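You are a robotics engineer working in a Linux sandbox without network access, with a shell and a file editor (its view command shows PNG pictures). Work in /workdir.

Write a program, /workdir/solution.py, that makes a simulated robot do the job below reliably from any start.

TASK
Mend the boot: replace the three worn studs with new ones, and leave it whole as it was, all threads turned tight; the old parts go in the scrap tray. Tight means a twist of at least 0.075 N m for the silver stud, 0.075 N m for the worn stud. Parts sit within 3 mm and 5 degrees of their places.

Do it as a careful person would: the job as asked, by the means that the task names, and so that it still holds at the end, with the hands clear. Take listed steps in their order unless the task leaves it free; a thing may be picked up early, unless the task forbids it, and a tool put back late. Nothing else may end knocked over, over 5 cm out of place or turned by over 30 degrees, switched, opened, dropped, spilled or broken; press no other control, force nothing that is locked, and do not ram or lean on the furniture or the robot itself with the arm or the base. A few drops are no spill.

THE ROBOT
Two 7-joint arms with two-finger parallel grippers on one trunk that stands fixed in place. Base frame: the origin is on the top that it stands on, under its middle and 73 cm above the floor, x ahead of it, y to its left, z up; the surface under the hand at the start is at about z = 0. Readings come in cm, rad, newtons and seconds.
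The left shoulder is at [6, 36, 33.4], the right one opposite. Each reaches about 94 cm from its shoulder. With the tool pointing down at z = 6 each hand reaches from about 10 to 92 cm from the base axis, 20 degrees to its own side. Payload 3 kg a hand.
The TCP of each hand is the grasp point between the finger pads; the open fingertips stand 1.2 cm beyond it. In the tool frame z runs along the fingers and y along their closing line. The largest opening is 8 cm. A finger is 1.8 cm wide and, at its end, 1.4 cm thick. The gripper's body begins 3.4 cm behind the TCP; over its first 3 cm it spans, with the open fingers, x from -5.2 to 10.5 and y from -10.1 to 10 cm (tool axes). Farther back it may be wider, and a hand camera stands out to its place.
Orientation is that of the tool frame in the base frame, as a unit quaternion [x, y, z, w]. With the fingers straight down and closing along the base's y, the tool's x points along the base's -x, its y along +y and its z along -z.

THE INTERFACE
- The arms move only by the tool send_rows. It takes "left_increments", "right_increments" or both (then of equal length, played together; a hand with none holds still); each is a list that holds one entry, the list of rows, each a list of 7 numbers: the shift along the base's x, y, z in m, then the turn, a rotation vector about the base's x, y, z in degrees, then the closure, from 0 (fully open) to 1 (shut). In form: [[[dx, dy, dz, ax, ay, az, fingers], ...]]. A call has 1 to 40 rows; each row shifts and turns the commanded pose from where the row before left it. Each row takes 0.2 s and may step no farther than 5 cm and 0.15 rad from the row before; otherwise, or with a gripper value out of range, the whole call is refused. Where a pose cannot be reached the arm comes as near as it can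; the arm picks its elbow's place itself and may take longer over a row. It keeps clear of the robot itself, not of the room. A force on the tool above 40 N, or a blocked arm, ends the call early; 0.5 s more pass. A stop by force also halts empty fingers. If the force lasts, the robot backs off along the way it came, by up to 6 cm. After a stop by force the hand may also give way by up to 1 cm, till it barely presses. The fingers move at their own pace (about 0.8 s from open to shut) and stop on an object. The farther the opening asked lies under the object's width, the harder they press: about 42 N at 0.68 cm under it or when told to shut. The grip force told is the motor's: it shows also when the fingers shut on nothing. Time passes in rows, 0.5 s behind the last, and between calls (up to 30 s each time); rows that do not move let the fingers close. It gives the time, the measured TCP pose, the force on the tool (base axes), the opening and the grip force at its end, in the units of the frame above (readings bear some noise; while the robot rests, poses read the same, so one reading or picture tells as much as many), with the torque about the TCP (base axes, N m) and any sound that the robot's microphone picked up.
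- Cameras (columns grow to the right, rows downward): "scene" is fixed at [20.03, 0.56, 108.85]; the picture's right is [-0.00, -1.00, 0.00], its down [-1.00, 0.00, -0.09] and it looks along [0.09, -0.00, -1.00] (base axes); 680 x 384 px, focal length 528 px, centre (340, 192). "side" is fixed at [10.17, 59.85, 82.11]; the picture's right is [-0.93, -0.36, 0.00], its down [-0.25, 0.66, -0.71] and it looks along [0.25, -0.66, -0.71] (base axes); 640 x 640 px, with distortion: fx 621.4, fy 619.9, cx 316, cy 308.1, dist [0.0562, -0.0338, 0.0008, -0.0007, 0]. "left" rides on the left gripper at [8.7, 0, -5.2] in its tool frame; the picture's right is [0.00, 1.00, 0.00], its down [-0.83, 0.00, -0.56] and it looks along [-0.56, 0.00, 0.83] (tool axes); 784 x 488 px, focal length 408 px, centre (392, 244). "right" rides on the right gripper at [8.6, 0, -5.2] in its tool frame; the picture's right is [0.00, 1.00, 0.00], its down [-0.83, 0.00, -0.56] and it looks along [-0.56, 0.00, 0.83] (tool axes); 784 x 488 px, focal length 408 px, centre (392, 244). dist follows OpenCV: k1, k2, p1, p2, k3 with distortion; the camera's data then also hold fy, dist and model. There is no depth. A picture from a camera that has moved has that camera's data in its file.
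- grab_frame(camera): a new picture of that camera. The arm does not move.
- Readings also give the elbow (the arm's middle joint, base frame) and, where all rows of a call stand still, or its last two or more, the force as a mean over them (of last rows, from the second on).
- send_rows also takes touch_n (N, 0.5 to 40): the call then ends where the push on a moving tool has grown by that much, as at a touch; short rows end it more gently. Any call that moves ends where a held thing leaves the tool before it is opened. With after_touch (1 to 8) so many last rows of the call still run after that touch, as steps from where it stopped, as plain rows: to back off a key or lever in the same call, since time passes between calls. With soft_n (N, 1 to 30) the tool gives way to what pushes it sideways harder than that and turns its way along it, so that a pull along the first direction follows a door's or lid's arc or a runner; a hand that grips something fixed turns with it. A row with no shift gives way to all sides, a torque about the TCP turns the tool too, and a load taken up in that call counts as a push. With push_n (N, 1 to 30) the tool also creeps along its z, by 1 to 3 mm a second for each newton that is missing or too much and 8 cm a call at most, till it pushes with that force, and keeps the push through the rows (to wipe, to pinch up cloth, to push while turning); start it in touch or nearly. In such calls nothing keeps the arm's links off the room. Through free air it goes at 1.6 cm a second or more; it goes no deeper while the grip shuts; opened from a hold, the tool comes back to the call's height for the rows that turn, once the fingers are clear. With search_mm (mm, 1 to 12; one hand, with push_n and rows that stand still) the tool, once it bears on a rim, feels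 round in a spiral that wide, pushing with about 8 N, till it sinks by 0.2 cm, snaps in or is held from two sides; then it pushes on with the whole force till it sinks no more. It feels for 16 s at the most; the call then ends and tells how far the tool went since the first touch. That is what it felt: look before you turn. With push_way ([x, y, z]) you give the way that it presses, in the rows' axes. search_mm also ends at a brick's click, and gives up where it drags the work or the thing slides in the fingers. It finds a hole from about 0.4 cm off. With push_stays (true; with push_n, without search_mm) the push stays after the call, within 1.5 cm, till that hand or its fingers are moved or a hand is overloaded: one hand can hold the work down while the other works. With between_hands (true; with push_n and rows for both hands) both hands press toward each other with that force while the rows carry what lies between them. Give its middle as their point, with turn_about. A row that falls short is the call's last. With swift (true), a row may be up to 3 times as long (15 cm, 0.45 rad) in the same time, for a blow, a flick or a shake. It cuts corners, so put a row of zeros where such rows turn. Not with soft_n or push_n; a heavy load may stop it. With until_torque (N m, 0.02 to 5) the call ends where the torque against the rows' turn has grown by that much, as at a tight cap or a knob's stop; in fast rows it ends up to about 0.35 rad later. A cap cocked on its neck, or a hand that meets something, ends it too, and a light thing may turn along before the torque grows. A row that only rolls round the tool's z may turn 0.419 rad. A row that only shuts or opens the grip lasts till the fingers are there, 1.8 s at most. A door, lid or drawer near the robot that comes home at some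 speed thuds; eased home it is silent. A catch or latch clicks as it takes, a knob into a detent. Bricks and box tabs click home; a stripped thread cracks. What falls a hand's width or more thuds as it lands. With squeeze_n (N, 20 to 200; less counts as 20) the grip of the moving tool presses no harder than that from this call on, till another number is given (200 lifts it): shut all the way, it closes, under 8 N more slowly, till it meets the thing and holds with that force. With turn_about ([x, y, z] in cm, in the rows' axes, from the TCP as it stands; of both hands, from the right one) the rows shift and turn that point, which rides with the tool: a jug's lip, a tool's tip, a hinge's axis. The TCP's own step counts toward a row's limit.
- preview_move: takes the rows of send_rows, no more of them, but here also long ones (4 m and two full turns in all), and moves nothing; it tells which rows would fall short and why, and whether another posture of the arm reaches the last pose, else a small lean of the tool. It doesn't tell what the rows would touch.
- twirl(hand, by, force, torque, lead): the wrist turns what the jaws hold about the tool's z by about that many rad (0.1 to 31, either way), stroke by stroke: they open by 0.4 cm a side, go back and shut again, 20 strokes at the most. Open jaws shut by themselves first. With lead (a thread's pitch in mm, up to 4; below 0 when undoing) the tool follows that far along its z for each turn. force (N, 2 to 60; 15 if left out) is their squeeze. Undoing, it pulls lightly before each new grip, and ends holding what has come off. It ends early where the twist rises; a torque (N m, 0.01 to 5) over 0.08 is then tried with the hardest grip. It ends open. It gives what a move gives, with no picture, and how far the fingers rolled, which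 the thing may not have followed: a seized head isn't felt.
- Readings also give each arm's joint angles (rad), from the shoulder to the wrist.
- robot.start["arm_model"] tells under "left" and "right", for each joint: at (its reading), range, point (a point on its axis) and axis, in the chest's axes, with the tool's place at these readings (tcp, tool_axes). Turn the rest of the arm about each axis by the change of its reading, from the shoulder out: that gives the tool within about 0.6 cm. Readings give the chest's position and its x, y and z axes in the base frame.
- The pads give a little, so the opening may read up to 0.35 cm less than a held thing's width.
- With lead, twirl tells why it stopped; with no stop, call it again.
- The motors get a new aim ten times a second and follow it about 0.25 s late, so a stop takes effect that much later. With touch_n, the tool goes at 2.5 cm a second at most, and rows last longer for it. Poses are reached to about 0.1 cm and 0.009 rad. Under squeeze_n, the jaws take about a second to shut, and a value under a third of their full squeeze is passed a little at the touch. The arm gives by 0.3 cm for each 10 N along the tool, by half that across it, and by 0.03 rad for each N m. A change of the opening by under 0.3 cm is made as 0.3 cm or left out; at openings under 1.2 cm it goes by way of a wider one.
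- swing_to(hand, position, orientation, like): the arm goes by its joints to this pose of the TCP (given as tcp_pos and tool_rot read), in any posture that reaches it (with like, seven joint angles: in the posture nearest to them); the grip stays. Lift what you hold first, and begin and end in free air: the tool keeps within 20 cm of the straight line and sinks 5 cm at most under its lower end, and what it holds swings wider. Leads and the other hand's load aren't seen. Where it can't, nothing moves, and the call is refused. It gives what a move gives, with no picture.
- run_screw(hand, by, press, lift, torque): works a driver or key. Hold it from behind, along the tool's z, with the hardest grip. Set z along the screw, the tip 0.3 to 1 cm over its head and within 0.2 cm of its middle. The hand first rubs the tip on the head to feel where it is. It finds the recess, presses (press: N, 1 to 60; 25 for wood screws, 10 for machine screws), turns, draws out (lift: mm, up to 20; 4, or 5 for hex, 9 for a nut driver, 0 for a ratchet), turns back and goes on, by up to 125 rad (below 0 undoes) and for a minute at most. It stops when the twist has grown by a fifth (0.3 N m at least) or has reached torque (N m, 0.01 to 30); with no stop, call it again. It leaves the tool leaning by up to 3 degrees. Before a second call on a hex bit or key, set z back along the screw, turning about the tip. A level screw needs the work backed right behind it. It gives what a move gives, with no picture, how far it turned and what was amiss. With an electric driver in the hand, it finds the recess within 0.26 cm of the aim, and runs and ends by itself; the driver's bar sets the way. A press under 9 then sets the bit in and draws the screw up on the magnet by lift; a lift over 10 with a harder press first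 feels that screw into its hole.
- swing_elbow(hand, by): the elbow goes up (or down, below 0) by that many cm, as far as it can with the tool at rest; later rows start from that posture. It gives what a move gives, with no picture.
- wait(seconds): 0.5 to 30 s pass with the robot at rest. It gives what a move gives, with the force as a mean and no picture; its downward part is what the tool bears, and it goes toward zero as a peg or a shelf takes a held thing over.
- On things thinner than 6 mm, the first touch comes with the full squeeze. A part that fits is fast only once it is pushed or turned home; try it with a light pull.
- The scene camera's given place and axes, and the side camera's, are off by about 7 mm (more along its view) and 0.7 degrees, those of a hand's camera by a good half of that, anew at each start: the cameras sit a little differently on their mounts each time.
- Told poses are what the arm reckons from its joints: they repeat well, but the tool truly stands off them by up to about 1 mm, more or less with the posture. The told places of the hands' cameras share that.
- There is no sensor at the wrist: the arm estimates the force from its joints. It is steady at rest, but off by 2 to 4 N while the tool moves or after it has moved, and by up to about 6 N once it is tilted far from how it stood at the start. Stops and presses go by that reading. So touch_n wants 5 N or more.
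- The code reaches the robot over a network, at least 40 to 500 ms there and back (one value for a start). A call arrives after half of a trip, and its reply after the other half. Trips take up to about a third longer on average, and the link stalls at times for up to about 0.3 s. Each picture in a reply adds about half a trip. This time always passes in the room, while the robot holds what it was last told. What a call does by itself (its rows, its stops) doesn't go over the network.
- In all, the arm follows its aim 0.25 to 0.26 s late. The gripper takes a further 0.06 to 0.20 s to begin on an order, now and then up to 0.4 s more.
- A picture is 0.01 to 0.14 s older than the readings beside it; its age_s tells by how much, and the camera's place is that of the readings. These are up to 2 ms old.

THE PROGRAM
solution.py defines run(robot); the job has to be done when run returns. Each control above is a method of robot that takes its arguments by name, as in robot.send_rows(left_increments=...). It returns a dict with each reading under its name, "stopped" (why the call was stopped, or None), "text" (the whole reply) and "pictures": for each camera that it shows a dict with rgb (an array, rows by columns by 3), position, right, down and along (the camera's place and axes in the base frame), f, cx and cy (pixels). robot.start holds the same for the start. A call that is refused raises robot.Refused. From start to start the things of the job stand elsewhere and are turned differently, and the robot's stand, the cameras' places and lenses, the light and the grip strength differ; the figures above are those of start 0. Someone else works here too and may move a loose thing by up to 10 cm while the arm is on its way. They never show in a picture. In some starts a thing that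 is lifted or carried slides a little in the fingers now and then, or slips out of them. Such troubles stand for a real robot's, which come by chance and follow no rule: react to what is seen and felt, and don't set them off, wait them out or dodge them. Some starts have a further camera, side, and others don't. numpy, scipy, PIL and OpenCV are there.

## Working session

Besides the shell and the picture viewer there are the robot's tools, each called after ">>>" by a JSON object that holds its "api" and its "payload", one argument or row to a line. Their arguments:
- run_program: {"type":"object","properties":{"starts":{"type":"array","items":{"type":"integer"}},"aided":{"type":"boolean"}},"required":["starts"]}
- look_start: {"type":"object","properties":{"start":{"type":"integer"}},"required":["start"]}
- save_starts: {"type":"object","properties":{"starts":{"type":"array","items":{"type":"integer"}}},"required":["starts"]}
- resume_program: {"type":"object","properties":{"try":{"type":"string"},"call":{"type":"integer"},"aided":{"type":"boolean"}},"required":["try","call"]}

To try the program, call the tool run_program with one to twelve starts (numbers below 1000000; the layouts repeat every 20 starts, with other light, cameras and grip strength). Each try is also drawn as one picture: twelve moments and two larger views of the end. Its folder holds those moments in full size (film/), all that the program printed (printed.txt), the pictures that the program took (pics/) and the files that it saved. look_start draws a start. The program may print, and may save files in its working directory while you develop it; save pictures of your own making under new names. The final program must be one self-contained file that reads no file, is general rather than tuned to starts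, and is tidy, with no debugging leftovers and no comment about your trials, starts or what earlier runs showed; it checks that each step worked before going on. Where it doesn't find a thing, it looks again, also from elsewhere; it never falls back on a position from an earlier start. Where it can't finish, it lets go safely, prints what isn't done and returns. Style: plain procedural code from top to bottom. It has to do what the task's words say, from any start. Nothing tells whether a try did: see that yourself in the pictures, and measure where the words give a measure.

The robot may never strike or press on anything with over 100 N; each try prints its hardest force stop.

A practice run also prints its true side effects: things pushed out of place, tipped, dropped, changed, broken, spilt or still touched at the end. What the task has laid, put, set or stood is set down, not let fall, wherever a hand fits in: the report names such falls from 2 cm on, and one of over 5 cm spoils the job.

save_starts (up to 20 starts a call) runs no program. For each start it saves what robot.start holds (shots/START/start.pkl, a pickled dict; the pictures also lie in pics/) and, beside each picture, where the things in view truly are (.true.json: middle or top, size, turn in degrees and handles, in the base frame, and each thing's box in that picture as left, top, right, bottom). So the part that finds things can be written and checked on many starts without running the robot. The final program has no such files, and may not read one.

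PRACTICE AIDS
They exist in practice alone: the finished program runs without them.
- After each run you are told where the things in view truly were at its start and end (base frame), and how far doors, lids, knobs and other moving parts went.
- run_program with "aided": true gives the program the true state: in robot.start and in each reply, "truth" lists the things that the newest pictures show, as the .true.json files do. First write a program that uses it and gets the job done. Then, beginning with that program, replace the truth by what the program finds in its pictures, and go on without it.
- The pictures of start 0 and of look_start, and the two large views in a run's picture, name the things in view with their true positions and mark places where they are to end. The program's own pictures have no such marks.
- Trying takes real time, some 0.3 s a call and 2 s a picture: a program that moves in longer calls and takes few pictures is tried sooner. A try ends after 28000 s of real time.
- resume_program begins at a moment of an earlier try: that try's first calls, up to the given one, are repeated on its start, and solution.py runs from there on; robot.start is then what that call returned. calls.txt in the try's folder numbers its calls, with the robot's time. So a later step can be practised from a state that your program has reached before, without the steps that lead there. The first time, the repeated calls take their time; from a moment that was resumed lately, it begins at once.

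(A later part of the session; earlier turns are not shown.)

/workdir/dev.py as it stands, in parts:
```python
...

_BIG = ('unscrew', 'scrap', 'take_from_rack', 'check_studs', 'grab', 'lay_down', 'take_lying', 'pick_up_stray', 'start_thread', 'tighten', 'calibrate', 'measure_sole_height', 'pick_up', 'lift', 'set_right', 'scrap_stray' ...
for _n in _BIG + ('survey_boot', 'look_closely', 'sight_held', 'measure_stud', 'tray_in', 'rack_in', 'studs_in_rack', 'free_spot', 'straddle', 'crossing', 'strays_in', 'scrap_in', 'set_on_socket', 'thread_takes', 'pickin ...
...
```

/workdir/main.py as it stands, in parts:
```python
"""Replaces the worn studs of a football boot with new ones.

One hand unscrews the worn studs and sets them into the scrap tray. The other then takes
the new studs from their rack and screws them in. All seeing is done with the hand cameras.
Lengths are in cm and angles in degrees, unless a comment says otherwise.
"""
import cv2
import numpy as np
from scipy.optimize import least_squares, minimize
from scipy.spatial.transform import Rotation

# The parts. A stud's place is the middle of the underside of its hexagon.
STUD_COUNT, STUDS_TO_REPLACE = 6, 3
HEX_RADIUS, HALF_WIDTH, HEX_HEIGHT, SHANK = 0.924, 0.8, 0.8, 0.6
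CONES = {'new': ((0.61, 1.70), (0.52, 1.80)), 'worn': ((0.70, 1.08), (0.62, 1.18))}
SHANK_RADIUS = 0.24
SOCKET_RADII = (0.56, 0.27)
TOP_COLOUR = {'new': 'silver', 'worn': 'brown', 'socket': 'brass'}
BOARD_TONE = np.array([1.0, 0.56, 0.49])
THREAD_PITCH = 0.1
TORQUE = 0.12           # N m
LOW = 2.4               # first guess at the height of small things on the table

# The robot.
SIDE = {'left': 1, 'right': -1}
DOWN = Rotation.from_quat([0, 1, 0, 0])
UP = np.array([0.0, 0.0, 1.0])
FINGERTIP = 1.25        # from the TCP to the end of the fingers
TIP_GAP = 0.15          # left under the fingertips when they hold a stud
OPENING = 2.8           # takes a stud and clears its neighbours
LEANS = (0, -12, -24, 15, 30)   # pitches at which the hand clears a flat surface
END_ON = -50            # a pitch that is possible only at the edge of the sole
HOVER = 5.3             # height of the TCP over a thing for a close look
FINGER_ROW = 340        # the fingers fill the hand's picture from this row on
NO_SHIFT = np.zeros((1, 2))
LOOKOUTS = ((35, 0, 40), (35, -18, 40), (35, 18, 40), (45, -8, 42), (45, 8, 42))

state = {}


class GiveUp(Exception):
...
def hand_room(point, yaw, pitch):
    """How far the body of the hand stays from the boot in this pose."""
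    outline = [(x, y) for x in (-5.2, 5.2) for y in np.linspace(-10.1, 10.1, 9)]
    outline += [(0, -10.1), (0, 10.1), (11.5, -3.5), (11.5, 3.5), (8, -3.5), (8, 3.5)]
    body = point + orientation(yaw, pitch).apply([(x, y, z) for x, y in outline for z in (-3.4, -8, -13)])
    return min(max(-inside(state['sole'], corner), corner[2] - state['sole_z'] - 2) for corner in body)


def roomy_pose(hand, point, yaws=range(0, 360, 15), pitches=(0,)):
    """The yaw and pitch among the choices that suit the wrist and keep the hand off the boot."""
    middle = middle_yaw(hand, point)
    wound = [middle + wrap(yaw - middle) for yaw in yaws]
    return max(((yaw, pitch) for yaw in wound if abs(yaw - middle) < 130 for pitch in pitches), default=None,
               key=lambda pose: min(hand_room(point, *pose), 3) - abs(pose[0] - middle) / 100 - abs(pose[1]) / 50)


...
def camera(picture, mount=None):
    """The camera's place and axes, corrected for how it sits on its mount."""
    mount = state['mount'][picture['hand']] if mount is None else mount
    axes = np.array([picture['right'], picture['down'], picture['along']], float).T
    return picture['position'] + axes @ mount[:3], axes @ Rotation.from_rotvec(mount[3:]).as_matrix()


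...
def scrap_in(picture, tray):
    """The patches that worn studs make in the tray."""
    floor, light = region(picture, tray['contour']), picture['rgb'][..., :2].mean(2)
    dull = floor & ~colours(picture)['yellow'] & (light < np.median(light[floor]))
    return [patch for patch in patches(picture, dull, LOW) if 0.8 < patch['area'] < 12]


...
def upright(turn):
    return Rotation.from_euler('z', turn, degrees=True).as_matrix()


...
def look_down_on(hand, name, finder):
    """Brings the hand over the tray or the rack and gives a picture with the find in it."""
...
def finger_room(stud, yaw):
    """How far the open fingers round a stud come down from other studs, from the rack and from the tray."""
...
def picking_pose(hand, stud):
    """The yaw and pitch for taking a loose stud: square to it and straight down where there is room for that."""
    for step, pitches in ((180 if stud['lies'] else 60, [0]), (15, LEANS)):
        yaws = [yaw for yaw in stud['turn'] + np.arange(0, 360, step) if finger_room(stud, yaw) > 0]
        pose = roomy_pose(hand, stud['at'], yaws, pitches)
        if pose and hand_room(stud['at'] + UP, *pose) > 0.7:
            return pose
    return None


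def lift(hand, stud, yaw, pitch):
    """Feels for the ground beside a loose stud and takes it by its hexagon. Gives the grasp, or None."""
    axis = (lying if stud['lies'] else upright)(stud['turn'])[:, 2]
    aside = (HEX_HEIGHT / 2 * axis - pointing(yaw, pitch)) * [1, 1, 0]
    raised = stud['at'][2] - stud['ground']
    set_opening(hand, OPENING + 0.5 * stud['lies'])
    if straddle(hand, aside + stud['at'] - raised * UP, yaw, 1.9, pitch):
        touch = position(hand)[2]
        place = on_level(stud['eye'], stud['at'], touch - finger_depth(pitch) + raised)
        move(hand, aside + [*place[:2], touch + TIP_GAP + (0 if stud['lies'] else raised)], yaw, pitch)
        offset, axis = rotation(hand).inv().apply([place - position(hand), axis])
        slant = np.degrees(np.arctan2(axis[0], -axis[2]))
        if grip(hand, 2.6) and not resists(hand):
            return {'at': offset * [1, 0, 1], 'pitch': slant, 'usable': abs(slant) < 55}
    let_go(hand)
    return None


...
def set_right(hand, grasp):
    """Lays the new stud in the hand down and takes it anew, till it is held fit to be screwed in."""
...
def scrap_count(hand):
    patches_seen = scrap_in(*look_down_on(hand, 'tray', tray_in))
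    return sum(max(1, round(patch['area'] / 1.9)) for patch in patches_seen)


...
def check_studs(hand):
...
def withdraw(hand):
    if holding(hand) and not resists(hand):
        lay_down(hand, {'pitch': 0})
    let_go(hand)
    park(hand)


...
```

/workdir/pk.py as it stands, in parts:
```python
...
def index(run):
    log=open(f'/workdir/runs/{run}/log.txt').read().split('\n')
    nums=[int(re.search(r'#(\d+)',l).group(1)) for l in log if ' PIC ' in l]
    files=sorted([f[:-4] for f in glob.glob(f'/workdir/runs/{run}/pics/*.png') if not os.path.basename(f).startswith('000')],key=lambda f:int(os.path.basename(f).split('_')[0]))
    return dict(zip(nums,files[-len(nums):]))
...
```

```bash
cd /workdir && python - <<'EOF'
s = open('main.py').read()
def rep(a, b, n=1):
    global s
    assert s.count(a) == n, (s.count(a), a)
    s = s.replace(a, b)
rep("(45, -8, 42), (45, 8, 42))", "(45, -8, 42), (45, 8, 42), (27, -14, 40), (27, 14, 40))")
rep("def roomy_pose(hand, point, yaws=range(0, 360, 15), pitches=(0,)):", "def roomy_pose(hand, point, yaws=range(0, 360, 15), pitches=(0,), winding=130):")
rep("if abs(yaw - middle) < 130 for", "if abs(yaw - middle) < winding for")
i=s.index("    for step, pitches in ((180 if"); j=s.index("def lift(")
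s=s[:i]+'''    needed = min(0, max(finger_room(stud, yaw) for yaw in range(0, 180, 15)) - 0.3)
    for step, pitches, margin in ((180 if stud['lies'] else 60, [0], 0.7), (15, LEANS, 0.3)):
        yaws = [yaw for yaw in stud['turn'] + np.arange(0, 360, step) if finger_room(stud, yaw) > needed]
        pose = roomy_pose(hand, stud['at'], yaws, pitches, winding=150)
        if pose and hand_room(stud['at'] + UP, *pose) > margin:
            return pose
    return None


'''+s[j:]
open('main.py', 'w').write(s)
EOF
sed -n '/^# -* handling studs/,$p' main.py; for s in 40 41 43 44 45 47 50 51 52 53; do grep -h "picking_pose \[left {kind=new at=\[ *[0-9.]* *-[0-9.]* *2.4 " runs/013_start$s/log.txt | sed -E 's/.*at=//; s/score.*lies//' | awk 'NR%2==0' | tr '\n' ' '; echo; done
```

```text
# ---------------------------------------------------------------- handling studs

def flats_yaw(stud, near):
    """The yaw nearest to the one given that puts the fingers on two flats of the stud."""
    return near + wrap(stud['turn'] - near, 60)


def finger_depth(pitch):
    """How far the fingers reach below the TCP."""
    return FINGERTIP * np.cos(np.radians(pitch)) + 0.9 * abs(np.sin(np.radians(pitch)))


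def straddle(hand, place, yaw, leeway=0.55, pitch=0):
    """Lowers the open fingers round a stud till they touch what it stands on, at about the height expected."""
    level = place + finger_depth(pitch) * UP
    return (move(hand, level + 3 * UP, yaw, pitch) and move(hand, level + (leeway + 0.15) * UP, yaw, pitch, touch_n=10)
            and feel_down(hand, 2 * leeway + 0.4) and abs(position(hand)[2] - level[2]) < leeway)


def grip(hand, widest=1.9):
    """Shuts the fingers. Tells whether they hold something as wide as a stud."""
    set_opening(hand, 0)
    return 1.3 < state['now'][hand + '_width'] < widest


def let_go(hand):
    set_opening(hand, OPENING)
    rise(hand)


def resists(hand, force=8):
    """Pulls on what the fingers hold. Tells whether it stays where it is."""
    return send(hand, [(0.05 * UP, np.zeros(3))] * 16, touch_n=force) and holding(hand)


def unscrew(hand, stud):
    """Takes a worn stud off the boot. Tells whether it came off."""
    set_opening(hand, OPENING)
    middle = middle_yaw(hand, stud['at'])
    travel(hand, [*stud['at'][:2], travel_height()], middle)
    stud = look_closely(hand, 'worn', stud['at'], middle)
    if not stud or not straddle(hand, stud['at'], flats_yaw(stud, middle)):
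        return False
    move(hand, [*stud['at'][:2], position(hand)[2] + TIP_GAP], flats_yaw(stud, middle))
    if grip(hand):
        for _ in range(5):
            reply = command('twirl', hand=hand, by=-17, force=30, lead=-5 * THREAD_PITCH)
            if 'come off' in (reply['stopped'] or '') and not resists(hand):
                return True
    let_go(hand)
    return False


def free_spot(picture, tray, yaw):
    """The place in the tray where the fingers have the most room."""
    others = scrap_in(picture, tray)
    finger = 1.8 * orientation(yaw).as_matrix()[:2, 1]

    def room(spot):
        points = (spot - finger, spot, spot + finger)
        return min([inside(tray['outline'], point) - 0.8 for point in points]
                   + [-inside(other['outline'], point) for other in others for point in points])

    grid = np.arange(-4.5, 4.6, 0.5)
    return np.array([*max((tray['at'][:2] + (x, y) for x in grid for y in grid), key=room), LOW])


def scrap(hand):
    """Sets the stud in the hand down in the tray. Tells whether it got there."""
    for _ in range(4):
        picture, tray = look_down_on(hand, 'tray', tray_in)
        if not holding(hand):
            return False
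        yaw, _ = roomy_pose(hand, tray['at'])
        spot = free_spot(picture, tray, yaw)
        move(hand, [*spot[:2], travel_height()], yaw)
        command('swing_elbow', hand=hand, by=20)
        if (move(hand, spot + 7 * UP, yaw, touch_n=10) and share(snap(hand), 'yellow', spot - 0.8 * UP, 1.6)[0] > 0.8
                and move(hand, spot + 2.5 * UP, yaw, touch_n=10) and feel_down(hand, 3) and holding(hand)):
            set_opening(hand, state['now'][hand + '_width'] + 0.75)
            rise(hand)
            return True
    raise GiveUp('a worn stud could not be set down in the tray')


def finger_room(stud, yaw):
    """How far the open fingers round a stud come down from other studs, from the rack and from the tray."""
    tips = stud['at'] + np.outer([-2.3, 2.3], orientation(yaw).as_matrix()[:, 1])
    others = [place for place in settled_studs() if apart(stud['at'], [place])]
    edges = [outline for outline in state['outlines'].values() if inside(outline, stud['at']) < 0]
    return min([np.linalg.norm(tip - place) - HEX_RADIUS for place in others for tip in tips]
               + [-inside(outline, tip) for outline in edges for tip in tips]) - 0.8


def picking_pose(hand, stud):
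    """The yaw and pitch for taking a loose stud: square to it and straight down where there is room for that."""
    needed = min(0, max(finger_room(stud, yaw) for yaw in range(0, 180, 15)) - 0.3)
    for step, pitches, margin in ((180 if stud['lies'] else 60, [0], 0.7), (15, LEANS, 0.3)):
        yaws = [yaw for yaw in stud['turn'] + np.arange(0, 360, step) if finger_room(stud, yaw) > needed]
        pose = roomy_pose(hand, stud['at'], yaws, pitches, winding=150)
        if pose and hand_room(stud['at'] + UP, *pose) > margin:
            return pose
    return None


def lift(hand, stud, yaw, pitch):
    """Feels for the ground beside a loose stud and takes it by its hexagon. Gives the grasp, or None."""
    axis = (lying if stud['lies'] else upright)(stud['turn'])[:, 2]
    aside = (HEX_HEIGHT / 2 * axis - pointing(yaw, pitch)) * [1, 1, 0]
    raised = stud['at'][2] - stud['ground']
    set_opening(hand, OPENING + 0.5 * stud['lies'])
    if straddle(hand, aside + stud['at'] - raised * UP, yaw, 1.9, pitch):
        touch = position(hand)[2]
        place = on_level(stud['eye'], stud['at'], touch - finger_depth(pitch) + raised)
        move(hand, aside + [*place[:2], touch + TIP_GAP + (0 if stud['lies'] else raised)], yaw, pitch)
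        offset, axis = rotation(hand).inv().apply([place - position(hand), axis])
        slant = np.degrees(np.arctan2(axis[0], -axis[2]))
        if grip(hand, 2.6) and not resists(hand):
            return {'at': offset * [1, 0, 1], 'pitch': slant, 'usable': abs(slant) < 55}
    let_go(hand)
    return None


def pick_up(hand, stud):
    """Takes a loose stud from above, whether it stands or lies. Gives the grasp, or None."""
    set_opening(hand, OPENING)
    pose = picking_pose(hand, stud)
    for _ in range(3):
        if not pose:
            break
        hover, spot = stud['at'] - HOVER * pointing(*pose), np.array([*stud['at'][:2], stud['ground']])
        travel(hand, [*hover[:2], travel_height()], *pose)
        command('swing_elbow', hand=hand, by=20)
        stud = move(hand, hover, *pose, touch_n=10) and sight_loose(snap(hand), stud['kind'], spot, 1.2)
        last, pose = pose, stud and picking_pose(hand, stud)
        if pose and np.abs(np.subtract(pose, last)).max() < 16:
            return lift(hand, stud, *pose)
    return None


def pick_up_one(hand, studs):
    """Tries the studs in turn till the hand has taken one. Gives the grasp, or None."""
    return next(filter(None, (pick_up(hand, stud) for stud in studs)), None)


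def lay_down(hand, grasp):
    """Lays the stud in the hand on a bare part of the sole, its cone toward the robot. Gives the spot and the yaw."""
    outline = state['sole'][:, 0]
    across = np.linalg.svd(outline - outline.mean(0))[2][1]
    facing = wrap(np.degrees(np.arctan2(across[1], across[0])), 180)
    seats = np.array([seat['at'] for seat in state['seats']])
    spot = max(((a + b) / 2 for a in seats for b in seats),
               key=lambda spot: np.linalg.norm(seats - spot, axis=1).min() + inside(state['sole'], spot))
    middle = middle_yaw(hand, spot)
    yaw = middle + wrap(facing + 180 * (grasp['pitch'] < 0) - middle)
    travel(hand, [*spot[:2], travel_height()], yaw)
    move(hand, spot + 3.5 * UP, yaw, touch_n=10)
    feel_down(hand, 2.6)
    set_opening(hand, OPENING + 0.5)
    rise(hand)
    return spot, facing


def set_right(hand, grasp):
    """Lays the new stud in the hand down and takes it anew, till it is held fit to be screwed in."""
    for _ in range(4):
        if grasp['usable'] or not holding(hand):
            break
        spot, facing = lay_down(hand, grasp)
        travel(hand, spot - 8 * pointing(facing, 30), facing, 30)
        stud = sight_loose(snap(hand), 'new', spot, 1.5)
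        if not stud:
            break
        end_on = (stud['lies'] and abs(wrap(stud['turn'] - 180 - facing)) < 25
                  and hand_room(stud['at'] - 1.4 * pointing(facing, END_ON), facing, END_ON) > 0)
        pose = (facing, END_ON) if end_on else picking_pose(hand, stud)
        grasp = pose and lift(hand, stud, *pose) or grasp
    return grasp


def set_on_socket(hand, socket, grasp, yaw, pitch):
    """Lowers the held stud till its tip rests on the socket. Gives the way from the TCP to the tip, or None."""
    eye, offset = orientation(yaw, pitch).apply([grasp['eye'], grasp['at']])
    for _ in range(2):
        move(hand, socket + (SHANK + 0.7) * UP - offset, yaw, pitch, touch_n=10)
        if not feel_down(hand, 1.7):
            return None
        offset = on_level(eye, offset, socket[2] + SHANK - position(hand)[2])
        if np.linalg.norm((position(hand) + offset - socket)[:2]) < 0.15:
            break
    return offset - SHANK * UP


def thread_takes(hand, tip):
    """Turns the stud a little under a light push, and tries it with a light pull."""
    send(hand, [(np.zeros(3), -6 * UP)] * 5, push_n=5, push_way=[0, 0, -1], turn_about=tip.tolist())
    send(hand, [(0.05 * UP, np.zeros(3))] * 3)
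    return resists(hand, 5)


def start_thread(hand, socket, grasp):
    """Sets the stud in the hand on a socket and turns it till the thread takes. Gives its place, or None."""
    pitch = grasp['pitch']
    yaw, _ = roomy_pose(hand, socket['at'] + 2 * UP, pitches=[pitch])
    travel(hand, socket['at'] + 4 * UP - 3.5 * pointing(yaw, pitch), yaw, pitch)
    for attempt in range(4):
        if not (holding(hand) and move(hand, socket['at'] - HOVER * pointing(yaw, pitch), yaw, pitch)):
            return None
        picture = snap(hand)
        socket = sight(picture, 'socket', socket['at'], 1.0)
        if not socket:
            return None
        grasp.update(sight_held(hand, picture, grasp))
        if abs(grasp['pitch'] - pitch) > (4 if attempt else 9):
            pitch = grasp['pitch']
        tip = set_on_socket(hand, socket['at'], grasp, yaw, pitch)
        if tip is not None and holding(hand) and thread_takes(hand, tip):
            set_opening(hand, OPENING)
            return socket['at'] + (SHANK - 0.05) * UP
        move(hand, position(hand) + 2 * UP)
    return None


def measure_stud(hand, guess):
    """Finds a silver stud on the boot, and its height, from two sides."""
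    middle = middle_yaw(hand, guess)
    side = 1 if yaw_and_pitch(hand)[0] > middle else -1
    move(hand, [*position(hand)[:2], max(position(hand)[2], guess[2] + HOVER)])
    views = [look_closely(hand, 'new', guess, middle + turn * side) for turn in (70, -70)]
    if not all(views):
        return None
    place, miss = crossing(views)
    return dict(views[1], at=place) if miss < 0.15 else None


def tighten(hand, place):
    """Screws a stud home, and notes its place once it is seated and stands the torque without turning."""
    for _ in range(7):
        stud = measure_stud(hand, place)
        if not stud:
            return
        place = stud['at']
        gap = max(place[2] - state['sole_z'], 0)
        level = np.array([*place[:2], state['sole_z'] + gap + FINGERTIP + TIP_GAP + 0.05])
        yaw = flats_yaw(stud, middle_yaw(hand, place))
        if not (move(hand, level + 2.5 * UP, yaw) and move(hand, level, yaw, touch_n=10) and grip(hand)):
            let_go(hand)
            continue
        turn = min(17, 2 * np.pi * gap / THREAD_PITCH + 6)
        reply = command('twirl', hand=hand, by=turn, force=25, torque=TORQUE, lead=10 * THREAD_PITCH)
        set_opening(hand, OPENING)
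        if 'torque' in (reply['stopped'] or '') and gap < 0.12 and abs(reply['fingers rolled']) < 0.3:
            state['tight'].append(place)
            return


# ---------------------------------------------------------------- the job

def of_kind(things, kind):
    """The things of one kind, from the left to the right."""
    return sorted((thing for thing in things if thing['kind'] == kind), key=lambda thing: -thing['at'][1])


def scrap_count(hand):
    patches_seen = scrap_in(*look_down_on(hand, 'tray', tray_in))
    return sum(max(1, round(patch['area'] / 1.9)) for patch in patches_seen)


def scrap_stray(hand):
    """Finds a worn stud that slipped from the fingers and sets it in the tray."""
    search(hand, 'rack', rack_in)
    for _ in range(3):
        if not pick_up_one(hand, look_for_strays(hand, 'worn')) or scrap(hand):
            return


def remove_worn_studs(hand):
    search(hand, 'tray', tray_in)
    for _ in range(4 * STUDS_TO_REPLACE):
        worn = of_kind(survey_boot(hand), 'worn')
        if not worn:
            return
        if unscrew(hand, worn[0]):
            worn[0]['kind'] = 'socket'
            if not scrap(hand):
                scrap_stray(hand)
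    raise GiveUp('one of them does not come off')


def check_scrap(hand):
    if scrap_count(hand) < STUDS_TO_REPLACE:
        scrap_stray(hand)
        if scrap_count(hand) < STUDS_TO_REPLACE:
            raise GiveUp('one of them is lost')


def take_new_stud(hand):
    """Picks up a new stud from the rack, or else wherever it lies. Gives the grasp."""
    state['racked'] = studs_in_rack(*look_down_on(hand, 'rack', rack_in))
    grasp = pick_up_one(hand, sorted(state['racked'], key=lambda stud: stud['at'][0]))
    if not grasp:
        state['racked'] = []
        grasp = pick_up_one(hand, look_for_strays(hand, 'new'))
    if not grasp:
        raise GiveUp('no new stud could be picked up')
    return grasp


def fit_new_studs(hand):
    search(hand, 'rack', rack_in)
    grasp = None
    for _ in range(4 * STUDS_TO_REPLACE):
        if grasp and not holding(hand):
            grasp = pick_up_one(hand, look_for_strays(hand, 'new'))
        sockets = of_kind(survey_boot(hand), 'socket')
        if not sockets:
            return
        grasp = set_right(hand, grasp or take_new_stud(hand))
        place = start_thread(hand, sockets[0], grasp) if holding(hand) and grasp['usable'] else None
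        if place is None:
            grasp['usable'] = False
        else:
            sockets[0]['kind'], grasp = 'new', None
            tighten(hand, place)
    raise GiveUp('a thread does not take')


def check_studs(hand):
    for _ in range(4):
        untried = [stud for stud in of_kind(survey_boot(hand), 'new') if apart(stud['at'], state['tight'])]
        if not untried:
            return
        set_opening(hand, OPENING)
        for stud in untried:
            travel(hand, [*stud['at'][:2], travel_height()], middle_yaw(hand, stud['at']))
            tighten(hand, stud['at'])
    raise GiveUp('not every stud is seated and tight')


def withdraw(hand):
    if holding(hand) and not resists(hand):
        lay_down(hand, {'pitch': 0})
    let_go(hand)
    park(hand)


def run(robot):
    state.update(robot=robot, now=robot.start, sole_z=28.0, seats=[], racked=[], tight=[], outlines={},
                 closure={hand: 0.0 for hand in SIDE}, mount={hand: np.zeros(6) for hand in SIDE},
                 gain={hand: np.ones(3) for hand in SIDE})
    park('left')
    for hand, work, check, lack in (
            ('right', remove_worn_studs, check_scrap, 'not all worn studs are off the boot and in the tray'),
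            ('left', fit_new_studs, check_studs, 'not all sockets hold a tight new stud')):
        try:
            if 'boot' not in state:
                measure_sole_height(hand)
            calibrate(hand)
            work(hand)
            check(hand)
        except (GiveUp, robot.Refused) as reason:
            print(f'Not done: {lack} ({reason}).')
        withdraw(hand)
[ 26.98 -23.94   2.4 ] turn=0.11 =False}] -> [-119.89 0] [ 32.94 -23.93   2.4 ] turn=-0.96 =False}] -> [-60.96 0] 
[ 26.94 -28.93   2.4 ] turn=0.35 =False}] -> [-119.65 0] [ 26.99 -29.01   2.4 ] turn=-0.03 =False}] -> [-120.03 0] 
[ 27.1  -29.02   2.4 ] turn=0.25 =False}] -> [-119.75 0] [ 28.61 -23.45   2.4 ] turn=67.60 =True}] -> None [ 33.12 -29.     2.4 ] turn=0.07 =False}] -> [-59.93 0] 
[ 26.95 -29.11   2.4 ] turn=-2.02 =False}] -> [-122.02 0] [ 26.96 -29.11   2.4 ] turn=-1.16 =False}] -> [-121.16 0] [ 33.12 -32.53   2.4 ] turn=305.94 =True}] -> [-99.06 0] 
[ 27.01 -29.05   2.4 ] turn=-0.44 =False}] -> [-120.44 0] [ 27.01 -29.05   2.4 ] turn=-0.84 =False}] -> [-120.84 0] 
[ 27.   -28.98   2.4 ] turn=0.38 =False}] -> [-119.62 0] [ 27.02 -28.99   2.4 ] turn=0.83 =False}] -> [-119.17 0] 
[ 27.05 -18.94   2.4 ] turn=-0.31 =False}] -> [-120.31 0] [ 27.05 -18.99   2.4 ] turn=-0.81 =False}] -> [-120.81 0] 
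[ 27.06 -34.03   2.4 ] turn=0.30 =False}] -> [-119.70 0] [ 27.03 -34.02   2.4 ] turn=1.20 =False}] -> [-118.80 0] 
[ 27.07 -19.     2.4 ] turn=0.20 =False}] -> [-119.80 0] 
[ 27.08 -28.9    2.4 ] turn=1.26 =False}] -> [-118.74 0] [ 27.19 -28.89   2.4 ] turn=51.69 =False}] -> [-68.31 0] 
```

```bash
cd /workdir && python - <<'EOF'
s = open('main.py').read()
def rep(a, b, n=1):
    global s
    assert s.count(a) == n, (s.count(a), a)
    s = s.replace(a, b)
i=s.index('"""Replaces'); j=s.index('state = {}')
s='''"""Replaces the worn studs of a football boot with new ones.

The right hand unscrews the worn studs and sets them into the scrap tray. The left hand then
takes the new studs from their rack, screws them in and tries every stud for tightness.
All seeing is done with the hand cameras.

Lengths are in cm and angles in degrees, unless a comment says otherwise. A hand's pose is a yaw
and a pitch: at 0, 0 it points down with its camera toward the robot, and pitch raises the camera.
A grasp tells how a hand holds a stud: its place in tool axes, and the pitch that sets it upright.
"""
import cv2
import numpy as np
from scipy.optimize import least_squares, minimize
from scipy.spatial.transform import Rotation

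# The parts. A stud's place is the middle of the underside of its hexagon.
STUD_COUNT, STUDS_TO_REPLACE = 6, 3
HEX_RADIUS, HALF_WIDTH, HEX_HEIGHT = 0.924, 0.8, 0.8
SHANK, SHANK_RADIUS = 0.6, 0.24
CONES = {'new': ((0.61, 1.70), (0.52, 1.80)), 'worn': ((0.70, 1.08), (0.62, 1.18))}    # radius, height
SOCKET_RADII = (0.56, 0.27)
TOP_COLOUR = {'new': 'silver', 'worn': 'brown', 'socket': 'brass'}
BOARD_TONE = np.array([1.0, 0.56, 0.49])
THREAD_PITCH = 0.1
TORQUE = 0.12                   # N m
LOW = 2.4                       # first guess at the height of small things on the table

# The robot.
SIDE = {'left': 1, 'right': -1}
DOWN = Rotation.from_quat([0, 1, 0, 0])
UP = np.array([0.0, 0.0, 1.0])
FINGERTIP = 1.25                # from the TCP to the end of the fingers
TIP_GAP = 0.15                  # left under the fingertips when they hold a stud
OPENING = 2.8                   # takes a stud and clears its neighbours
HOVER = 5.3                     # from the TCP to a thing for a close look
LEANS = (0, -12, -24, 15, 30)   # pitches at which the hand clears a flat surface
END_ON = -50                    # pitch for taking a lying stud, possible only over the edge of the sole
FINGER_ROW = 340                # the fingers fill the hand's picture from this row on
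NO_SHIFT = np.zeros((1, 2))
LOOKOUTS = ((35, 0, 40), (35, -18, 40), (35, 18, 40), (45, -8, 42), (45, 8, 42), (27, -14, 40), (27, 14, 40))

'''+s[j:]
rep('''def scrap_count(hand):
    patches_seen = scrap_in(*look_down_on(hand, 'tray', tray_in))
    return sum(max(1, round(patch['area'] / 1.9)) for patch in patches_seen)
''','''def scrap_count(hand):
    """How many studs lie in the tray; those that touch show as one larger patch."""
    return sum(max(1, round(patch['area'] / 1.9)) for patch in scrap_in(*look_down_on(hand, 'tray', tray_in)))
''')
rep('''def withdraw(hand):
''','''def withdraw(hand):
    """Puts down whatever the hand still carries and takes it clear of the work."""
''')
rep('''def check_studs(hand):
''','''def check_studs(hand):
    """Tries each stud that is not yet known to be tight."""
''')
rep('''def set_right(hand, grasp):''','''def regrasp(hand, grasp):''')
rep('''set_right(hand, grasp or''','''regrasp(hand, grasp or''')
open('main.py', 'w').write(s)
EOF
sed -i "s/'set_right'/'regrasp'/" dev.py; awk 'length>120{print FILENAME": "FNR": "length}' main.py; python - <<'EOF'
import ast,re
src=open('/workdir/main.py').read(); t=ast.parse(src)
names=[n.name for n in t.body if isinstance(n,ast.FunctionDef)]+[x.id for n in t.body if isinstance(n,ast.Assign) for tg in n.targets for x in ast.walk(tg) if isinstance(x,ast.Name)]
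print('unused',[n for n in names if len(re.findall(r'\b'+n+r'\b',src))<2])
import builtins,symtable
def walk(st):
    for s in st.get_symbols():
        if s.is_global() and s.is_referenced() and s.get_name() not in names+['cv2','np','least_squares','minimize','Rotation','GiveUp'] and not hasattr(builtins,s.get_name()): print('undefined',st.get_name(),s.get_name())
    for c in st.get_children(): walk(c)
walk(symtable.symtable(src,'m','exec'))
EOF
cp main.py solution.py; cp main.py tmp/main_v4.py; wc -l solution.py
```

```text
unused ['run']
1001 solution.py
```

>>> {"api": "run_program", "payload": {
  "starts": [100,101,102,103,104,105,106,107,108,109,110,111]
}}

```text
start 100: the program ran to its end; ended at 1611 s after 366 calls; force stops 0; side effects: none; picture: runs/014_start100/film.png
truly, at the start (base frame, cm): silver stud middle [32.4, 9.3, 17.3], turned -90.0 degrees; silver stud middle [27.0, -24.0, 3.0], turned -90.0 degrees; silver stud middle [33.0, -24.0, 3.0], turned -90.0 degrees; silver stud middle [37.5, -3.3, 17.3], turned -90.0 degrees; silver stud middle [32.3, -9.1, 17.3], turned -90.0 degrees; silver stud middle [39.0, -24.0, 3.0], turned -90.0 degrees; worn stud middle [36.7, 9.3, 17.0], turned -90.0 degrees; worn stud middle [31.6, -3.3, 17.0], turned -90.0 degrees; worn stud middle [37.4, -9.1, 17.0], turned -90.0 degrees; scrap tray top [32.0, 24.5, 1.6], turned -90.0 degrees; football boot leaflet middle [62.1, -0.3, 13.3], turned -90.0 degrees; mounted football boot middle [34.5, -0.4, 9.0], turned -90.0 degrees; scrap tray middle [32.0, 24.5, 2.5], turned -90.0 degrees
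truly, at the end (base frame, cm): silver stud middle [32.3, 9.3, 17.3], turned -90.0 degrees; silver stud middle [36.6, 9.3, 17.3], turned -167.0 degrees; silver stud middle [31.6, -3.3, 17.3], turned 117.0 degrees; silver stud middle [37.5, -3.3, 17.3], turned -89.0 degrees; silver stud middle [32.3, -9.1, 17.3], turned -90.0 degrees; silver stud middle [37.4, -9.1, 17.3], turned -63.0 degrees; worn stud middle [32.4, 25.0, 2.5], turned -75.0 degrees; worn stud middle [29.7, 23.3, 2.5], turned -150.0 degrees; worn stud middle [34.9, 23.4, 2.5], turned -14.0 degrees; scrap tray top [32.0, 24.5, 1.6], turned -90.0 degrees

start 101: the program ran to its end; ended at 1914 s after 400 calls; force stops 0; side effects: none; picture: runs/014_start101/film.png
truly, at the start (base frame, cm): silver stud middle [32.4, 4.3, 17.3], turned -90.0 degrees; silver stud middle [27.0, -29.0, 3.0], turned -90.0 degrees; silver stud middle [33.0, -29.0, 3.0], turned -90.0 degrees; silver stud middle [37.5, -8.3, 17.3], turned -90.0 degrees; silver stud middle [32.3, -14.1, 17.3], turned -90.0 degrees; silver stud middle [39.0, -29.0, 3.0], turned -90.0 degrees; worn stud middle [36.7, 4.3, 17.0], turned -90.0 degrees; worn stud middle [31.6, -8.3, 17.0], turned -90.0 degrees; worn stud middle [37.4, -14.1, 17.0], turned -90.0 degrees; scrap tray top [32.0, 19.5, 1.6], turned -90.0 degrees; football boot leaflet middle [63.3, -6.2, 13.3], turned -87.0 degrees
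truly, at the end (base frame, cm): silver stud middle [32.3, 4.3, 17.3], turned -90.0 degrees; silver stud middle [36.6, 4.3, 17.3], turned -168.0 degrees; silver stud middle [31.5, -8.3, 17.3], turned 117.0 degrees; silver stud middle [37.4, -8.3, 17.3], turned -90.0 degrees; silver stud middle [32.2, -14.1, 17.3], turned -90.0 degrees; silver stud middle [37.3, -14.1, 17.3], turned -63.0 degrees; worn stud middle [32.3, 19.8, 2.5], turned 30.0 degrees; worn stud middle [30.1, 17.8, 2.5], turned -150.0 degrees; worn stud middle [34.8, 18.3, 2.5], turned -15.0 degrees; scrap tray top [32.0, 19.5, 1.6], turned -90.0 degrees

start 102: the program ran to its end; ended at 1710 s after 432 calls; force stops 0; side effects: pressed on wall left with the arm or base; picture: runs/014_start102/film.png
truly, at the start (base frame, cm): silver stud middle [32.4, 9.3, 17.3], turned -90.0 degrees; silver stud middle [27.0, -24.0, 3.0], turned -90.0 degrees; silver stud middle [33.0, -24.0, 3.0], turned -90.0 degrees; silver stud middle [37.5, -3.3, 17.3], turned -90.0 degrees; silver stud middle [32.3, -9.1, 17.3], turned -90.0 degrees; silver stud middle [39.0, -24.0, 3.0], turned -90.0 degrees; worn stud middle [36.7, 9.3, 17.0], turned -90.0 degrees; worn stud middle [31.6, -3.3, 17.0], turned -90.0 degrees; worn stud middle [37.4, -9.1, 17.0], turned -90.0 degrees; scrap tray top [32.0, 24.5, 1.6], turned -90.0 degrees; football boot leaflet middle [63.3, 6.2, 13.3], turned -89.0 degrees; mounted football boot middle [34.5, -0.4, 9.0], turned -90.0 degrees
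truly, at the end (base frame, cm): silver stud middle [32.3, 9.3, 17.3], turned -90.0 degrees; silver stud middle [36.6, 9.3, 17.3], turned -167.0 degrees; silver stud middle [31.5, -3.3, 17.3], turned 118.0 degrees; silver stud middle [37.4, -3.3, 17.3], turned -90.0 degrees; silver stud middle [32.2, -9.1, 17.3], turned -90.0 degrees; silver stud middle [37.3, -9.1, 17.3], turned -63.0 degrees; worn stud middle [34.0, 17.0, 2.1], turned 57.0 degrees; worn stud middle [31.6, 24.9, 2.5], turned -150.0 degrees; worn stud middle [34.4, 23.4, 2.5], turned -15.0 degrees; scrap tray top [32.0, 24.5, 1.6], turned -90.0 degrees
Not done: not all worn studs are off the boot and in the tray (one of them is lost).

start 103: the program ran to its end; ended at 1815 s after 391 calls; force stops 0; side effects: none; picture: runs/014_start103/film.png
truly, at the start (base frame, cm): silver stud middle [32.3, 4.3, 17.3], turned -90.0 degrees; silver stud middle [27.0, -29.0, 3.0], turned -90.0 degrees; silver stud middle [33.0, -29.0, 3.0], turned -90.0 degrees; silver stud middle [37.5, -8.3, 17.3], turned -90.0 degrees; silver stud middle [32.3, -14.1, 17.3], turned -90.0 degrees; silver stud middle [39.0, -29.0, 3.0], turned -90.0 degrees; worn stud middle [36.6, 4.3, 17.0], turned -90.0 degrees; worn stud middle [31.6, -8.3, 17.0], turned -90.0 degrees; worn stud middle [37.4, -14.1, 17.0], turned -90.0 degrees; scrap tray top [32.0, 19.5, 1.6], turned -90.0 degrees; football boot leaflet middle [62.3, -7.0, 13.3], turned -89.0 degrees; mounted football boot middle [34.5, -5.4, 9.0], turned -90.0 degrees; scrap tray middle [32.0, 19.5, 2.5], turned -90.0 degrees; red work board middle [35.0, -5.5, 1.2], turned -90.0 degrees
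truly, at the end (base frame, cm): silver stud middle [32.3, 4.3, 17.3], turned -90.0 degrees; silver stud middle [36.6, 4.3, 17.3], turned -167.0 degrees; silver stud middle [33.0, -29.0, 3.0], turned -90.0 degrees; silver stud middle [37.4, -8.3, 17.3], turned -90.0 degrees; silver stud middle [32.2, -14.1, 17.3], turned -90.0 degrees; silver stud middle [31.5, -8.3, 17.3], turned -63.0 degrees; worn stud middle [31.3, 20.0, 2.5], turned -75.0 degrees; worn stud middle [29.6, 17.9, 2.5], turned -150.0 degrees; worn stud middle [34.3, 19.0, 2.5], turned -15.0 degrees; scrap tray top [32.0, 19.5, 1.6], turned -90.0 degrees
Not done: not all sockets hold a tight new stud (no new stud could be picked up).

start 104: the program ran to its end; ended at 1989 s after 497 calls; force stops 0; side effects: none; picture: runs/014_start104/film.png
truly, at the start (base frame, cm): silver stud middle [32.4, 4.3, 17.3], turned -90.0 degrees; silver stud middle [27.0, -29.0, 3.0], turned -90.0 degrees; silver stud middle [33.0, -29.0, 3.0], turned -90.0 degrees; silver stud middle [37.5, -8.3, 17.3], turned -90.0 degrees; silver stud middle [32.3, -14.1, 17.3], turned -90.0 degrees; silver stud middle [39.0, -29.0, 3.0], turned -90.0 degrees; worn stud middle [36.7, 4.3, 17.0], turned -90.0 degrees; worn stud middle [31.6, -8.3, 17.0], turned -90.0 degrees; worn stud middle [37.4, -14.1, 17.0], turned -90.0 degrees; scrap tray top [32.0, 19.5, 1.6], turned -90.0 degrees; football boot leaflet middle [62.9, -11.9, 13.3], turned -88.0 degrees; mounted football boot middle [34.5, -5.4, 9.0], turned -90.0 degrees
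truly, at the end (base frame, cm): silver stud middle [32.4, 4.3, 17.3], turned -90.0 degrees; silver stud middle [36.7, 4.3, 17.3], turned -168.0 degrees; silver stud middle [31.7, -8.3, 17.3], turned 119.0 degrees; silver stud middle [37.6, -8.3, 17.3], turned -90.0 degrees; silver stud middle [32.4, -14.1, 17.3], turned -90.0 degrees; silver stud middle [37.5, -14.1, 17.3], turned -63.0 degrees; worn stud middle [33.4, 11.4, 2.1], turned -52.0 degrees; worn stud middle [32.9, 19.9, 2.5], turned -75.0 degrees; worn stud middle [30.5, 17.9, 2.5], turned -90.0 degrees; scrap tray top [32.0, 19.5, 1.6], turned -90.0 degrees
Not done: not all worn studs are off the boot and in the tray (one of them is lost).

start 105: the program ran to its end; ended at 1635 s after 356 calls; force stops 0; side effects: none; picture: runs/014_start105/film.png
truly, at the start (base frame, cm): silver stud middle [32.4, 4.3, 17.3], turned -90.0 degrees; silver stud middle [27.0, -29.0, 3.0], turned -90.0 degrees; silver stud middle [33.0, -29.0, 3.0], turned -90.0 degrees; silver stud middle [37.5, -8.3, 17.3], turned -90.0 degrees; silver stud middle [32.3, -14.1, 17.3], turned -90.0 degrees; silver stud middle [39.0, -29.0, 3.0], turned -90.0 degrees; worn stud middle [36.7, 4.3, 17.0], turned -90.0 degrees; worn stud middle [31.6, -8.3, 17.0], turned -90.0 degrees; worn stud middle [37.4, -14.1, 17.0], turned -90.0 degrees; scrap tray top [32.0, 19.5, 1.6], turned -90.0 degrees; football boot leaflet middle [63.5, -1.0, 13.3], turned -88.0 degrees; mounted football boot middle [34.5, -5.4, 9.0], turned -90.0 degrees
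truly, at the end (base frame, cm): silver stud middle [32.3, 4.3, 17.3], turned -90.0 degrees; silver stud middle [36.6, 4.3, 17.3], turned -168.0 degrees; silver stud middle [31.5, -8.3, 17.3], turned 117.0 degrees; silver stud middle [37.4, -8.3, 17.3], turned -90.0 degrees; silver stud middle [32.2, -14.1, 17.3], turned -90.0 degrees; silver stud middle [37.3, -14.1, 17.3], turned -62.0 degrees; worn stud middle [33.4, 19.4, 2.4], turned -119.0 degrees; worn stud middle [30.3, 17.9, 2.5], turned -150.0 degrees; worn stud middle [29.7, 22.2, 2.4], turned -96.0 degrees; scrap tray top [32.0, 19.5, 1.6], turned -90.0 degrees

start 106: the program ran to its end; ended at 1584 s after 356 calls; force stops 0; side effects: none; picture: runs/014_start106/film.png
truly, at the start (base frame, cm): silver stud middle [32.3, 4.3, 17.3], turned -90.0 degrees; silver stud middle [27.0, -29.0, 3.0], turned -90.0 degrees; silver stud middle [33.0, -29.0, 3.0], turned -90.0 degrees; silver stud middle [37.5, -8.3, 17.3], turned -90.0 degrees; silver stud middle [32.3, -14.1, 17.3], turned -90.0 degrees; silver stud middle [39.0, -29.0, 3.0], turned -90.0 degrees; worn stud middle [36.6, 4.3, 17.0], turned -90.0 degrees; worn stud middle [31.6, -8.3, 17.0], turned -90.0 degrees; worn stud middle [37.4, -14.1, 17.0], turned -90.0 degrees; scrap tray top [32.0, 19.5, 1.6], turned -90.0 degrees; mounted football boot middle [34.5, -5.4, 9.0], turned -90.0 degrees; football boot leaflet middle [62.9, -4.2, 13.3], turned -87.0 degrees; scrap tray middle [32.0, 19.5, 2.5], turned -90.0 degrees; red work board middle [35.0, -5.5, 1.2], turned -90.0 degrees
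truly, at the end (base frame, cm): silver stud middle [32.3, 4.3, 17.3], turned -90.0 degrees; silver stud middle [36.6, 4.3, 17.3], turned -168.0 degrees; silver stud middle [31.5, -8.3, 17.3], turned 117.0 degrees; silver stud middle [37.4, -8.3, 17.3], turned -90.0 degrees; silver stud middle [32.2, -14.1, 17.3], turned -90.0 degrees; silver stud middle [37.3, -14.1, 17.3], turned -63.0 degrees; worn stud middle [31.7, 20.0, 2.5], turned -75.0 degrees; worn stud middle [29.5, 17.9, 2.5], turned -150.0 degrees; worn stud middle [34.8, 18.5, 2.5], turned -15.0 degrees; scrap tray top [32.0, 19.5, 1.6], turned -90.0 degrees

start 107: the program ran to its end; ended at 1628 s after 371 calls; force stops 0; side effects: none; picture: runs/014_start107/film.png
truly, at the start (base frame, cm): silver stud middle [32.4, 4.3, 17.3], turned -90.0 degrees; silver stud middle [27.0, -29.0, 3.0], turned -90.0 degrees; silver stud middle [33.0, -29.0, 3.0], turned -90.0 degrees; silver stud middle [37.5, -8.3, 17.3], turned -90.0 degrees; silver stud middle [32.3, -14.1, 17.3], turned -90.0 degrees; silver stud middle [39.0, -29.0, 3.0], turned -90.0 degrees; worn stud middle [36.7, 4.3, 17.0], turned -90.0 degrees; worn stud middle [31.6, -8.3, 17.0], turned -90.0 degrees; worn stud middle [37.4, -14.1, 17.0], turned -90.0 degrees; scrap tray top [32.0, 19.5, 1.6], turned -90.0 degrees; football boot leaflet middle [62.8, -2.5, 13.3], turned -89.0 degrees
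truly, at the end (base frame, cm): silver stud middle [32.3, 4.3, 17.3], turned -90.0 degrees; silver stud middle [36.6, 4.3, 17.3], turned 177.0 degrees; silver stud middle [31.5, -8.3, 17.3], turned -62.0 degrees; silver stud middle [37.4, -8.3, 17.3], turned -90.0 degrees; silver stud middle [32.2, -14.1, 17.3], turned -90.0 degrees; silver stud middle [37.3, -14.1, 17.3], turned -63.0 degrees; worn stud middle [32.2, 19.9, 2.5], turned -75.0 degrees; worn stud middle [29.7, 18.3, 2.5], turned -150.0 degrees; worn stud middle [34.6, 18.4, 2.5], turned -15.0 degrees; scrap tray top [32.0, 19.5, 1.6], turned -90.0 degrees

start 108: the program ran to its end; ended at 1619 s after 366 calls; force stops 0; side effects: none; picture: runs/014_start108/film.png
truly, at the start (base frame, cm): silver stud middle [32.3, 4.3, 17.3], turned -90.0 degrees; silver stud middle [27.0, -29.0, 3.0], turned -90.0 degrees; silver stud middle [33.0, -29.0, 3.0], turned -90.0 degrees; silver stud middle [37.5, -8.3, 17.3], turned -90.0 degrees; silver stud middle [32.3, -14.1, 17.3], turned -90.0 degrees; silver stud middle [39.0, -29.0, 3.0], turned -90.0 degrees; worn stud middle [36.6, 4.3, 17.0], turned -90.0 degrees; worn stud middle [31.6, -8.3, 17.0], turned -90.0 degrees; worn stud middle [37.4, -14.1, 17.0], turned -90.0 degrees; scrap tray top [32.0, 19.5, 1.6], turned -90.0 degrees; football boot leaflet middle [63.7, -9.5, 13.3], turned -89.0 degrees; mounted football boot middle [34.5, -5.4, 9.0], turned -90.0 degrees
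truly, at the end (base frame, cm): silver stud middle [32.3, 4.3, 17.3], turned -90.0 degrees; silver stud middle [36.6, 4.3, 17.3], turned -168.0 degrees; silver stud middle [31.5, -8.3, 17.3], turned 117.0 degrees; silver stud middle [37.4, -8.3, 17.3], turned -90.0 degrees; silver stud middle [32.2, -14.1, 17.3], turned -90.0 degrees; silver stud middle [37.3, -14.1, 17.3], turned -62.0 degrees; worn stud middle [31.8, 19.9, 2.5], turned -75.0 degrees; worn stud middle [29.7, 18.0, 2.5], turned -150.0 degrees; worn stud middle [34.8, 18.5, 2.5], turned -15.0 degrees; scrap tray top [32.0, 19.5, 1.6], turned -90.0 degrees

start 109: the program ran to its end; ended at 1792 s after 380 calls; force stops 0; side effects: none; picture: runs/014_start109/film.png
truly, at the start (base frame, cm): silver stud middle [32.3, 4.3, 17.3], turned -90.0 degrees; silver stud middle [27.0, -29.0, 3.0], turned -90.0 degrees; silver stud middle [33.0, -29.0, 3.0], turned -90.0 degrees; silver stud middle [37.5, -8.3, 17.3], turned -90.0 degrees; silver stud middle [32.3, -14.1, 17.3], turned -90.0 degrees; silver stud middle [39.0, -29.0, 3.0], turned -90.0 degrees; worn stud middle [36.6, 4.3, 17.0], turned -90.0 degrees; worn stud middle [31.6, -8.3, 17.0], turned -90.0 degrees; worn stud middle [37.4, -14.1, 17.0], turned -90.0 degrees; scrap tray top [32.0, 19.5, 1.6], turned -90.0 degrees; football boot leaflet middle [62.8, -2.2, 13.3], turned -88.0 degrees; mounted football boot middle [34.5, -5.4, 9.0], turned -90.0 degrees; scrap tray middle [32.0, 19.5, 2.5], turned -90.0 degrees
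truly, at the end (base frame, cm): silver stud middle [32.3, 4.3, 17.3], turned -90.0 degrees; silver stud middle [36.6, 4.3, 17.3], turned 177.0 degrees; silver stud middle [37.3, -14.1, 17.3], turned -64.0 degrees; silver stud middle [37.4, -8.3, 17.3], turned -90.0 degrees; silver stud middle [32.2, -14.1, 17.3], turned -90.0 degrees; silver stud middle [31.5, -8.3, 17.3], turned -63.0 degrees; worn stud middle [31.8, 19.9, 2.5], turned -75.0 degrees; worn stud middle [30.1, 17.8, 2.5], turned -150.0 degrees; worn stud middle [34.2, 18.4, 2.5], turned -15.0 degrees; scrap tray top [32.0, 19.5, 1.6], turned -90.0 degrees

start 110: the program ran to its end; ended at 1599 s after 362 calls; force stops 0; side effects: none; picture: runs/014_start110/film.png
truly, at the start (base frame, cm): silver stud middle [32.4, 14.3, 17.3], turned -90.0 degrees; silver stud middle [27.0, -19.0, 3.0], turned -90.0 degrees; silver stud middle [33.0, -19.0, 3.0], turned -90.0 degrees; silver stud middle [37.5, 1.7, 17.3], turned -90.0 degrees; silver stud middle [32.3, -4.1, 17.3], turned -90.0 degrees; silver stud middle [39.0, -19.0, 3.0], turned -90.0 degrees; worn stud middle [36.7, 14.3, 17.0], turned -90.0 degrees; worn stud middle [31.6, 1.7, 17.0], turned -90.0 degrees; worn stud middle [37.4, -4.1, 17.0], turned -90.0 degrees; scrap tray top [32.0, 29.5, 1.6], turned -90.0 degrees; mounted football boot middle [34.5, 4.6, 9.0], turned -90.0 degrees; scrap tray middle [32.0, 29.5, 2.5], turned -90.0 degrees; football boot leaflet middle [62.5, 4.8, 13.3], turned -89.0 degrees; red work board middle [35.0, 4.5, 1.2], turned -90.0 degrees
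truly, at the end (base frame, cm): silver stud middle [32.3, 14.3, 17.3], turned -90.0 degrees; silver stud middle [36.6, 14.3, 17.3], turned -148.0 degrees; silver stud middle [31.5, 1.7, 17.3], turned 117.0 degrees; silver stud middle [37.4, 1.7, 17.3], turned -90.0 degrees; silver stud middle [32.2, -4.1, 17.3], turned -90.0 degrees; silver stud middle [37.3, -4.1, 17.3], turned -48.0 degrees; worn stud middle [32.5, 29.5, 2.4], turned -42.0 degrees; worn stud middle [29.1, 27.9, 2.5], turned -150.0 degrees; worn stud middle [29.9, 32.0, 2.5], turned -75.0 degrees; scrap tray top [32.0, 29.5, 1.6], turned -90.0 degrees

start 111: the program ran to its end; ended at 1605 s after 358 calls; force stops 0; side effects: none; picture: runs/014_start111/film.png
truly, at the start (base frame, cm): silver stud middle [32.4, -0.7, 17.3], turned -90.0 degrees; silver stud middle [27.0, -34.0, 3.0], turned -90.0 degrees; silver stud middle [33.0, -34.0, 3.0], turned -90.0 degrees; silver stud middle [37.5, -13.3, 17.3], turned -90.0 degrees; silver stud middle [32.3, -19.1, 17.3], turned -90.0 degrees; silver stud middle [39.0, -34.0, 3.0], turned -90.0 degrees; worn stud middle [36.7, -0.7, 17.0], turned -90.0 degrees; worn stud middle [31.6, -13.3, 17.0], turned -90.0 degrees; worn stud middle [37.4, -19.1, 17.0], turned -90.0 degrees; scrap tray top [32.0, 14.5, 1.6], turned -90.0 degrees; football boot leaflet middle [64.1, -12.4, 13.3], turned -90.0 degrees; mounted football boot middle [34.5, -10.4, 9.0], turned -90.0 degrees; scrap tray middle [32.0, 14.5, 2.5], turned -90.0 degrees
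truly, at the end (base frame, cm): silver stud middle [32.3, -0.7, 17.3], turned -90.0 degrees; silver stud middle [36.6, -0.7, 17.3], turned -168.0 degrees; silver stud middle [31.6, -13.3, 17.3], turned 117.0 degrees; silver stud middle [37.5, -13.3, 17.3], turned -90.0 degrees; silver stud middle [32.3, -19.1, 17.3], turned -90.0 degrees; silver stud middle [37.4, -19.1, 17.3], turned -63.0 degrees; worn stud middle [32.3, 14.9, 2.5], turned -150.0 degrees; worn stud middle [30.3, 13.0, 2.5], turned -90.0 degrees; worn stud middle [34.8, 17.0, 2.5], turned -90.0 degrees; scrap tray top [32.0, 14.5, 1.6], turned -90.0 degrees
```

```bash
cd /workdir; head -5 runs/014_start102/calls.txt | cut -c1-300; for s in 100 101 102 103 104 105 106 107 108 109 110 111; do echo "== $s"; grep -n -i -E "left the tool|thud|block" runs/014_start$s/calls.txt | cut -c1-220; done; ls runs/014_start102/pics | head -20
```

```text
1 1.8 s send_rows
2 3.9 s send_rows
3 4.0 s grab_frame
4 5.5 s send_rows
5 5.6 s grab_frame
== 100
== 101
== 102
== 103
== 104
== 105
== 106
== 107
== 108
== 109
== 110
== 111
000_left.json
000_left.png
000_right.json
000_right.png
000_scene.json
000_scene.png
000_side.json
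000_side.png
003_right.json
003_right.png
006_right.json
006_right.png
009_right.json
009_right.png
013_right.json
013_right.png
015_right.json
015_right.png
018_right.json
018_right.png
```

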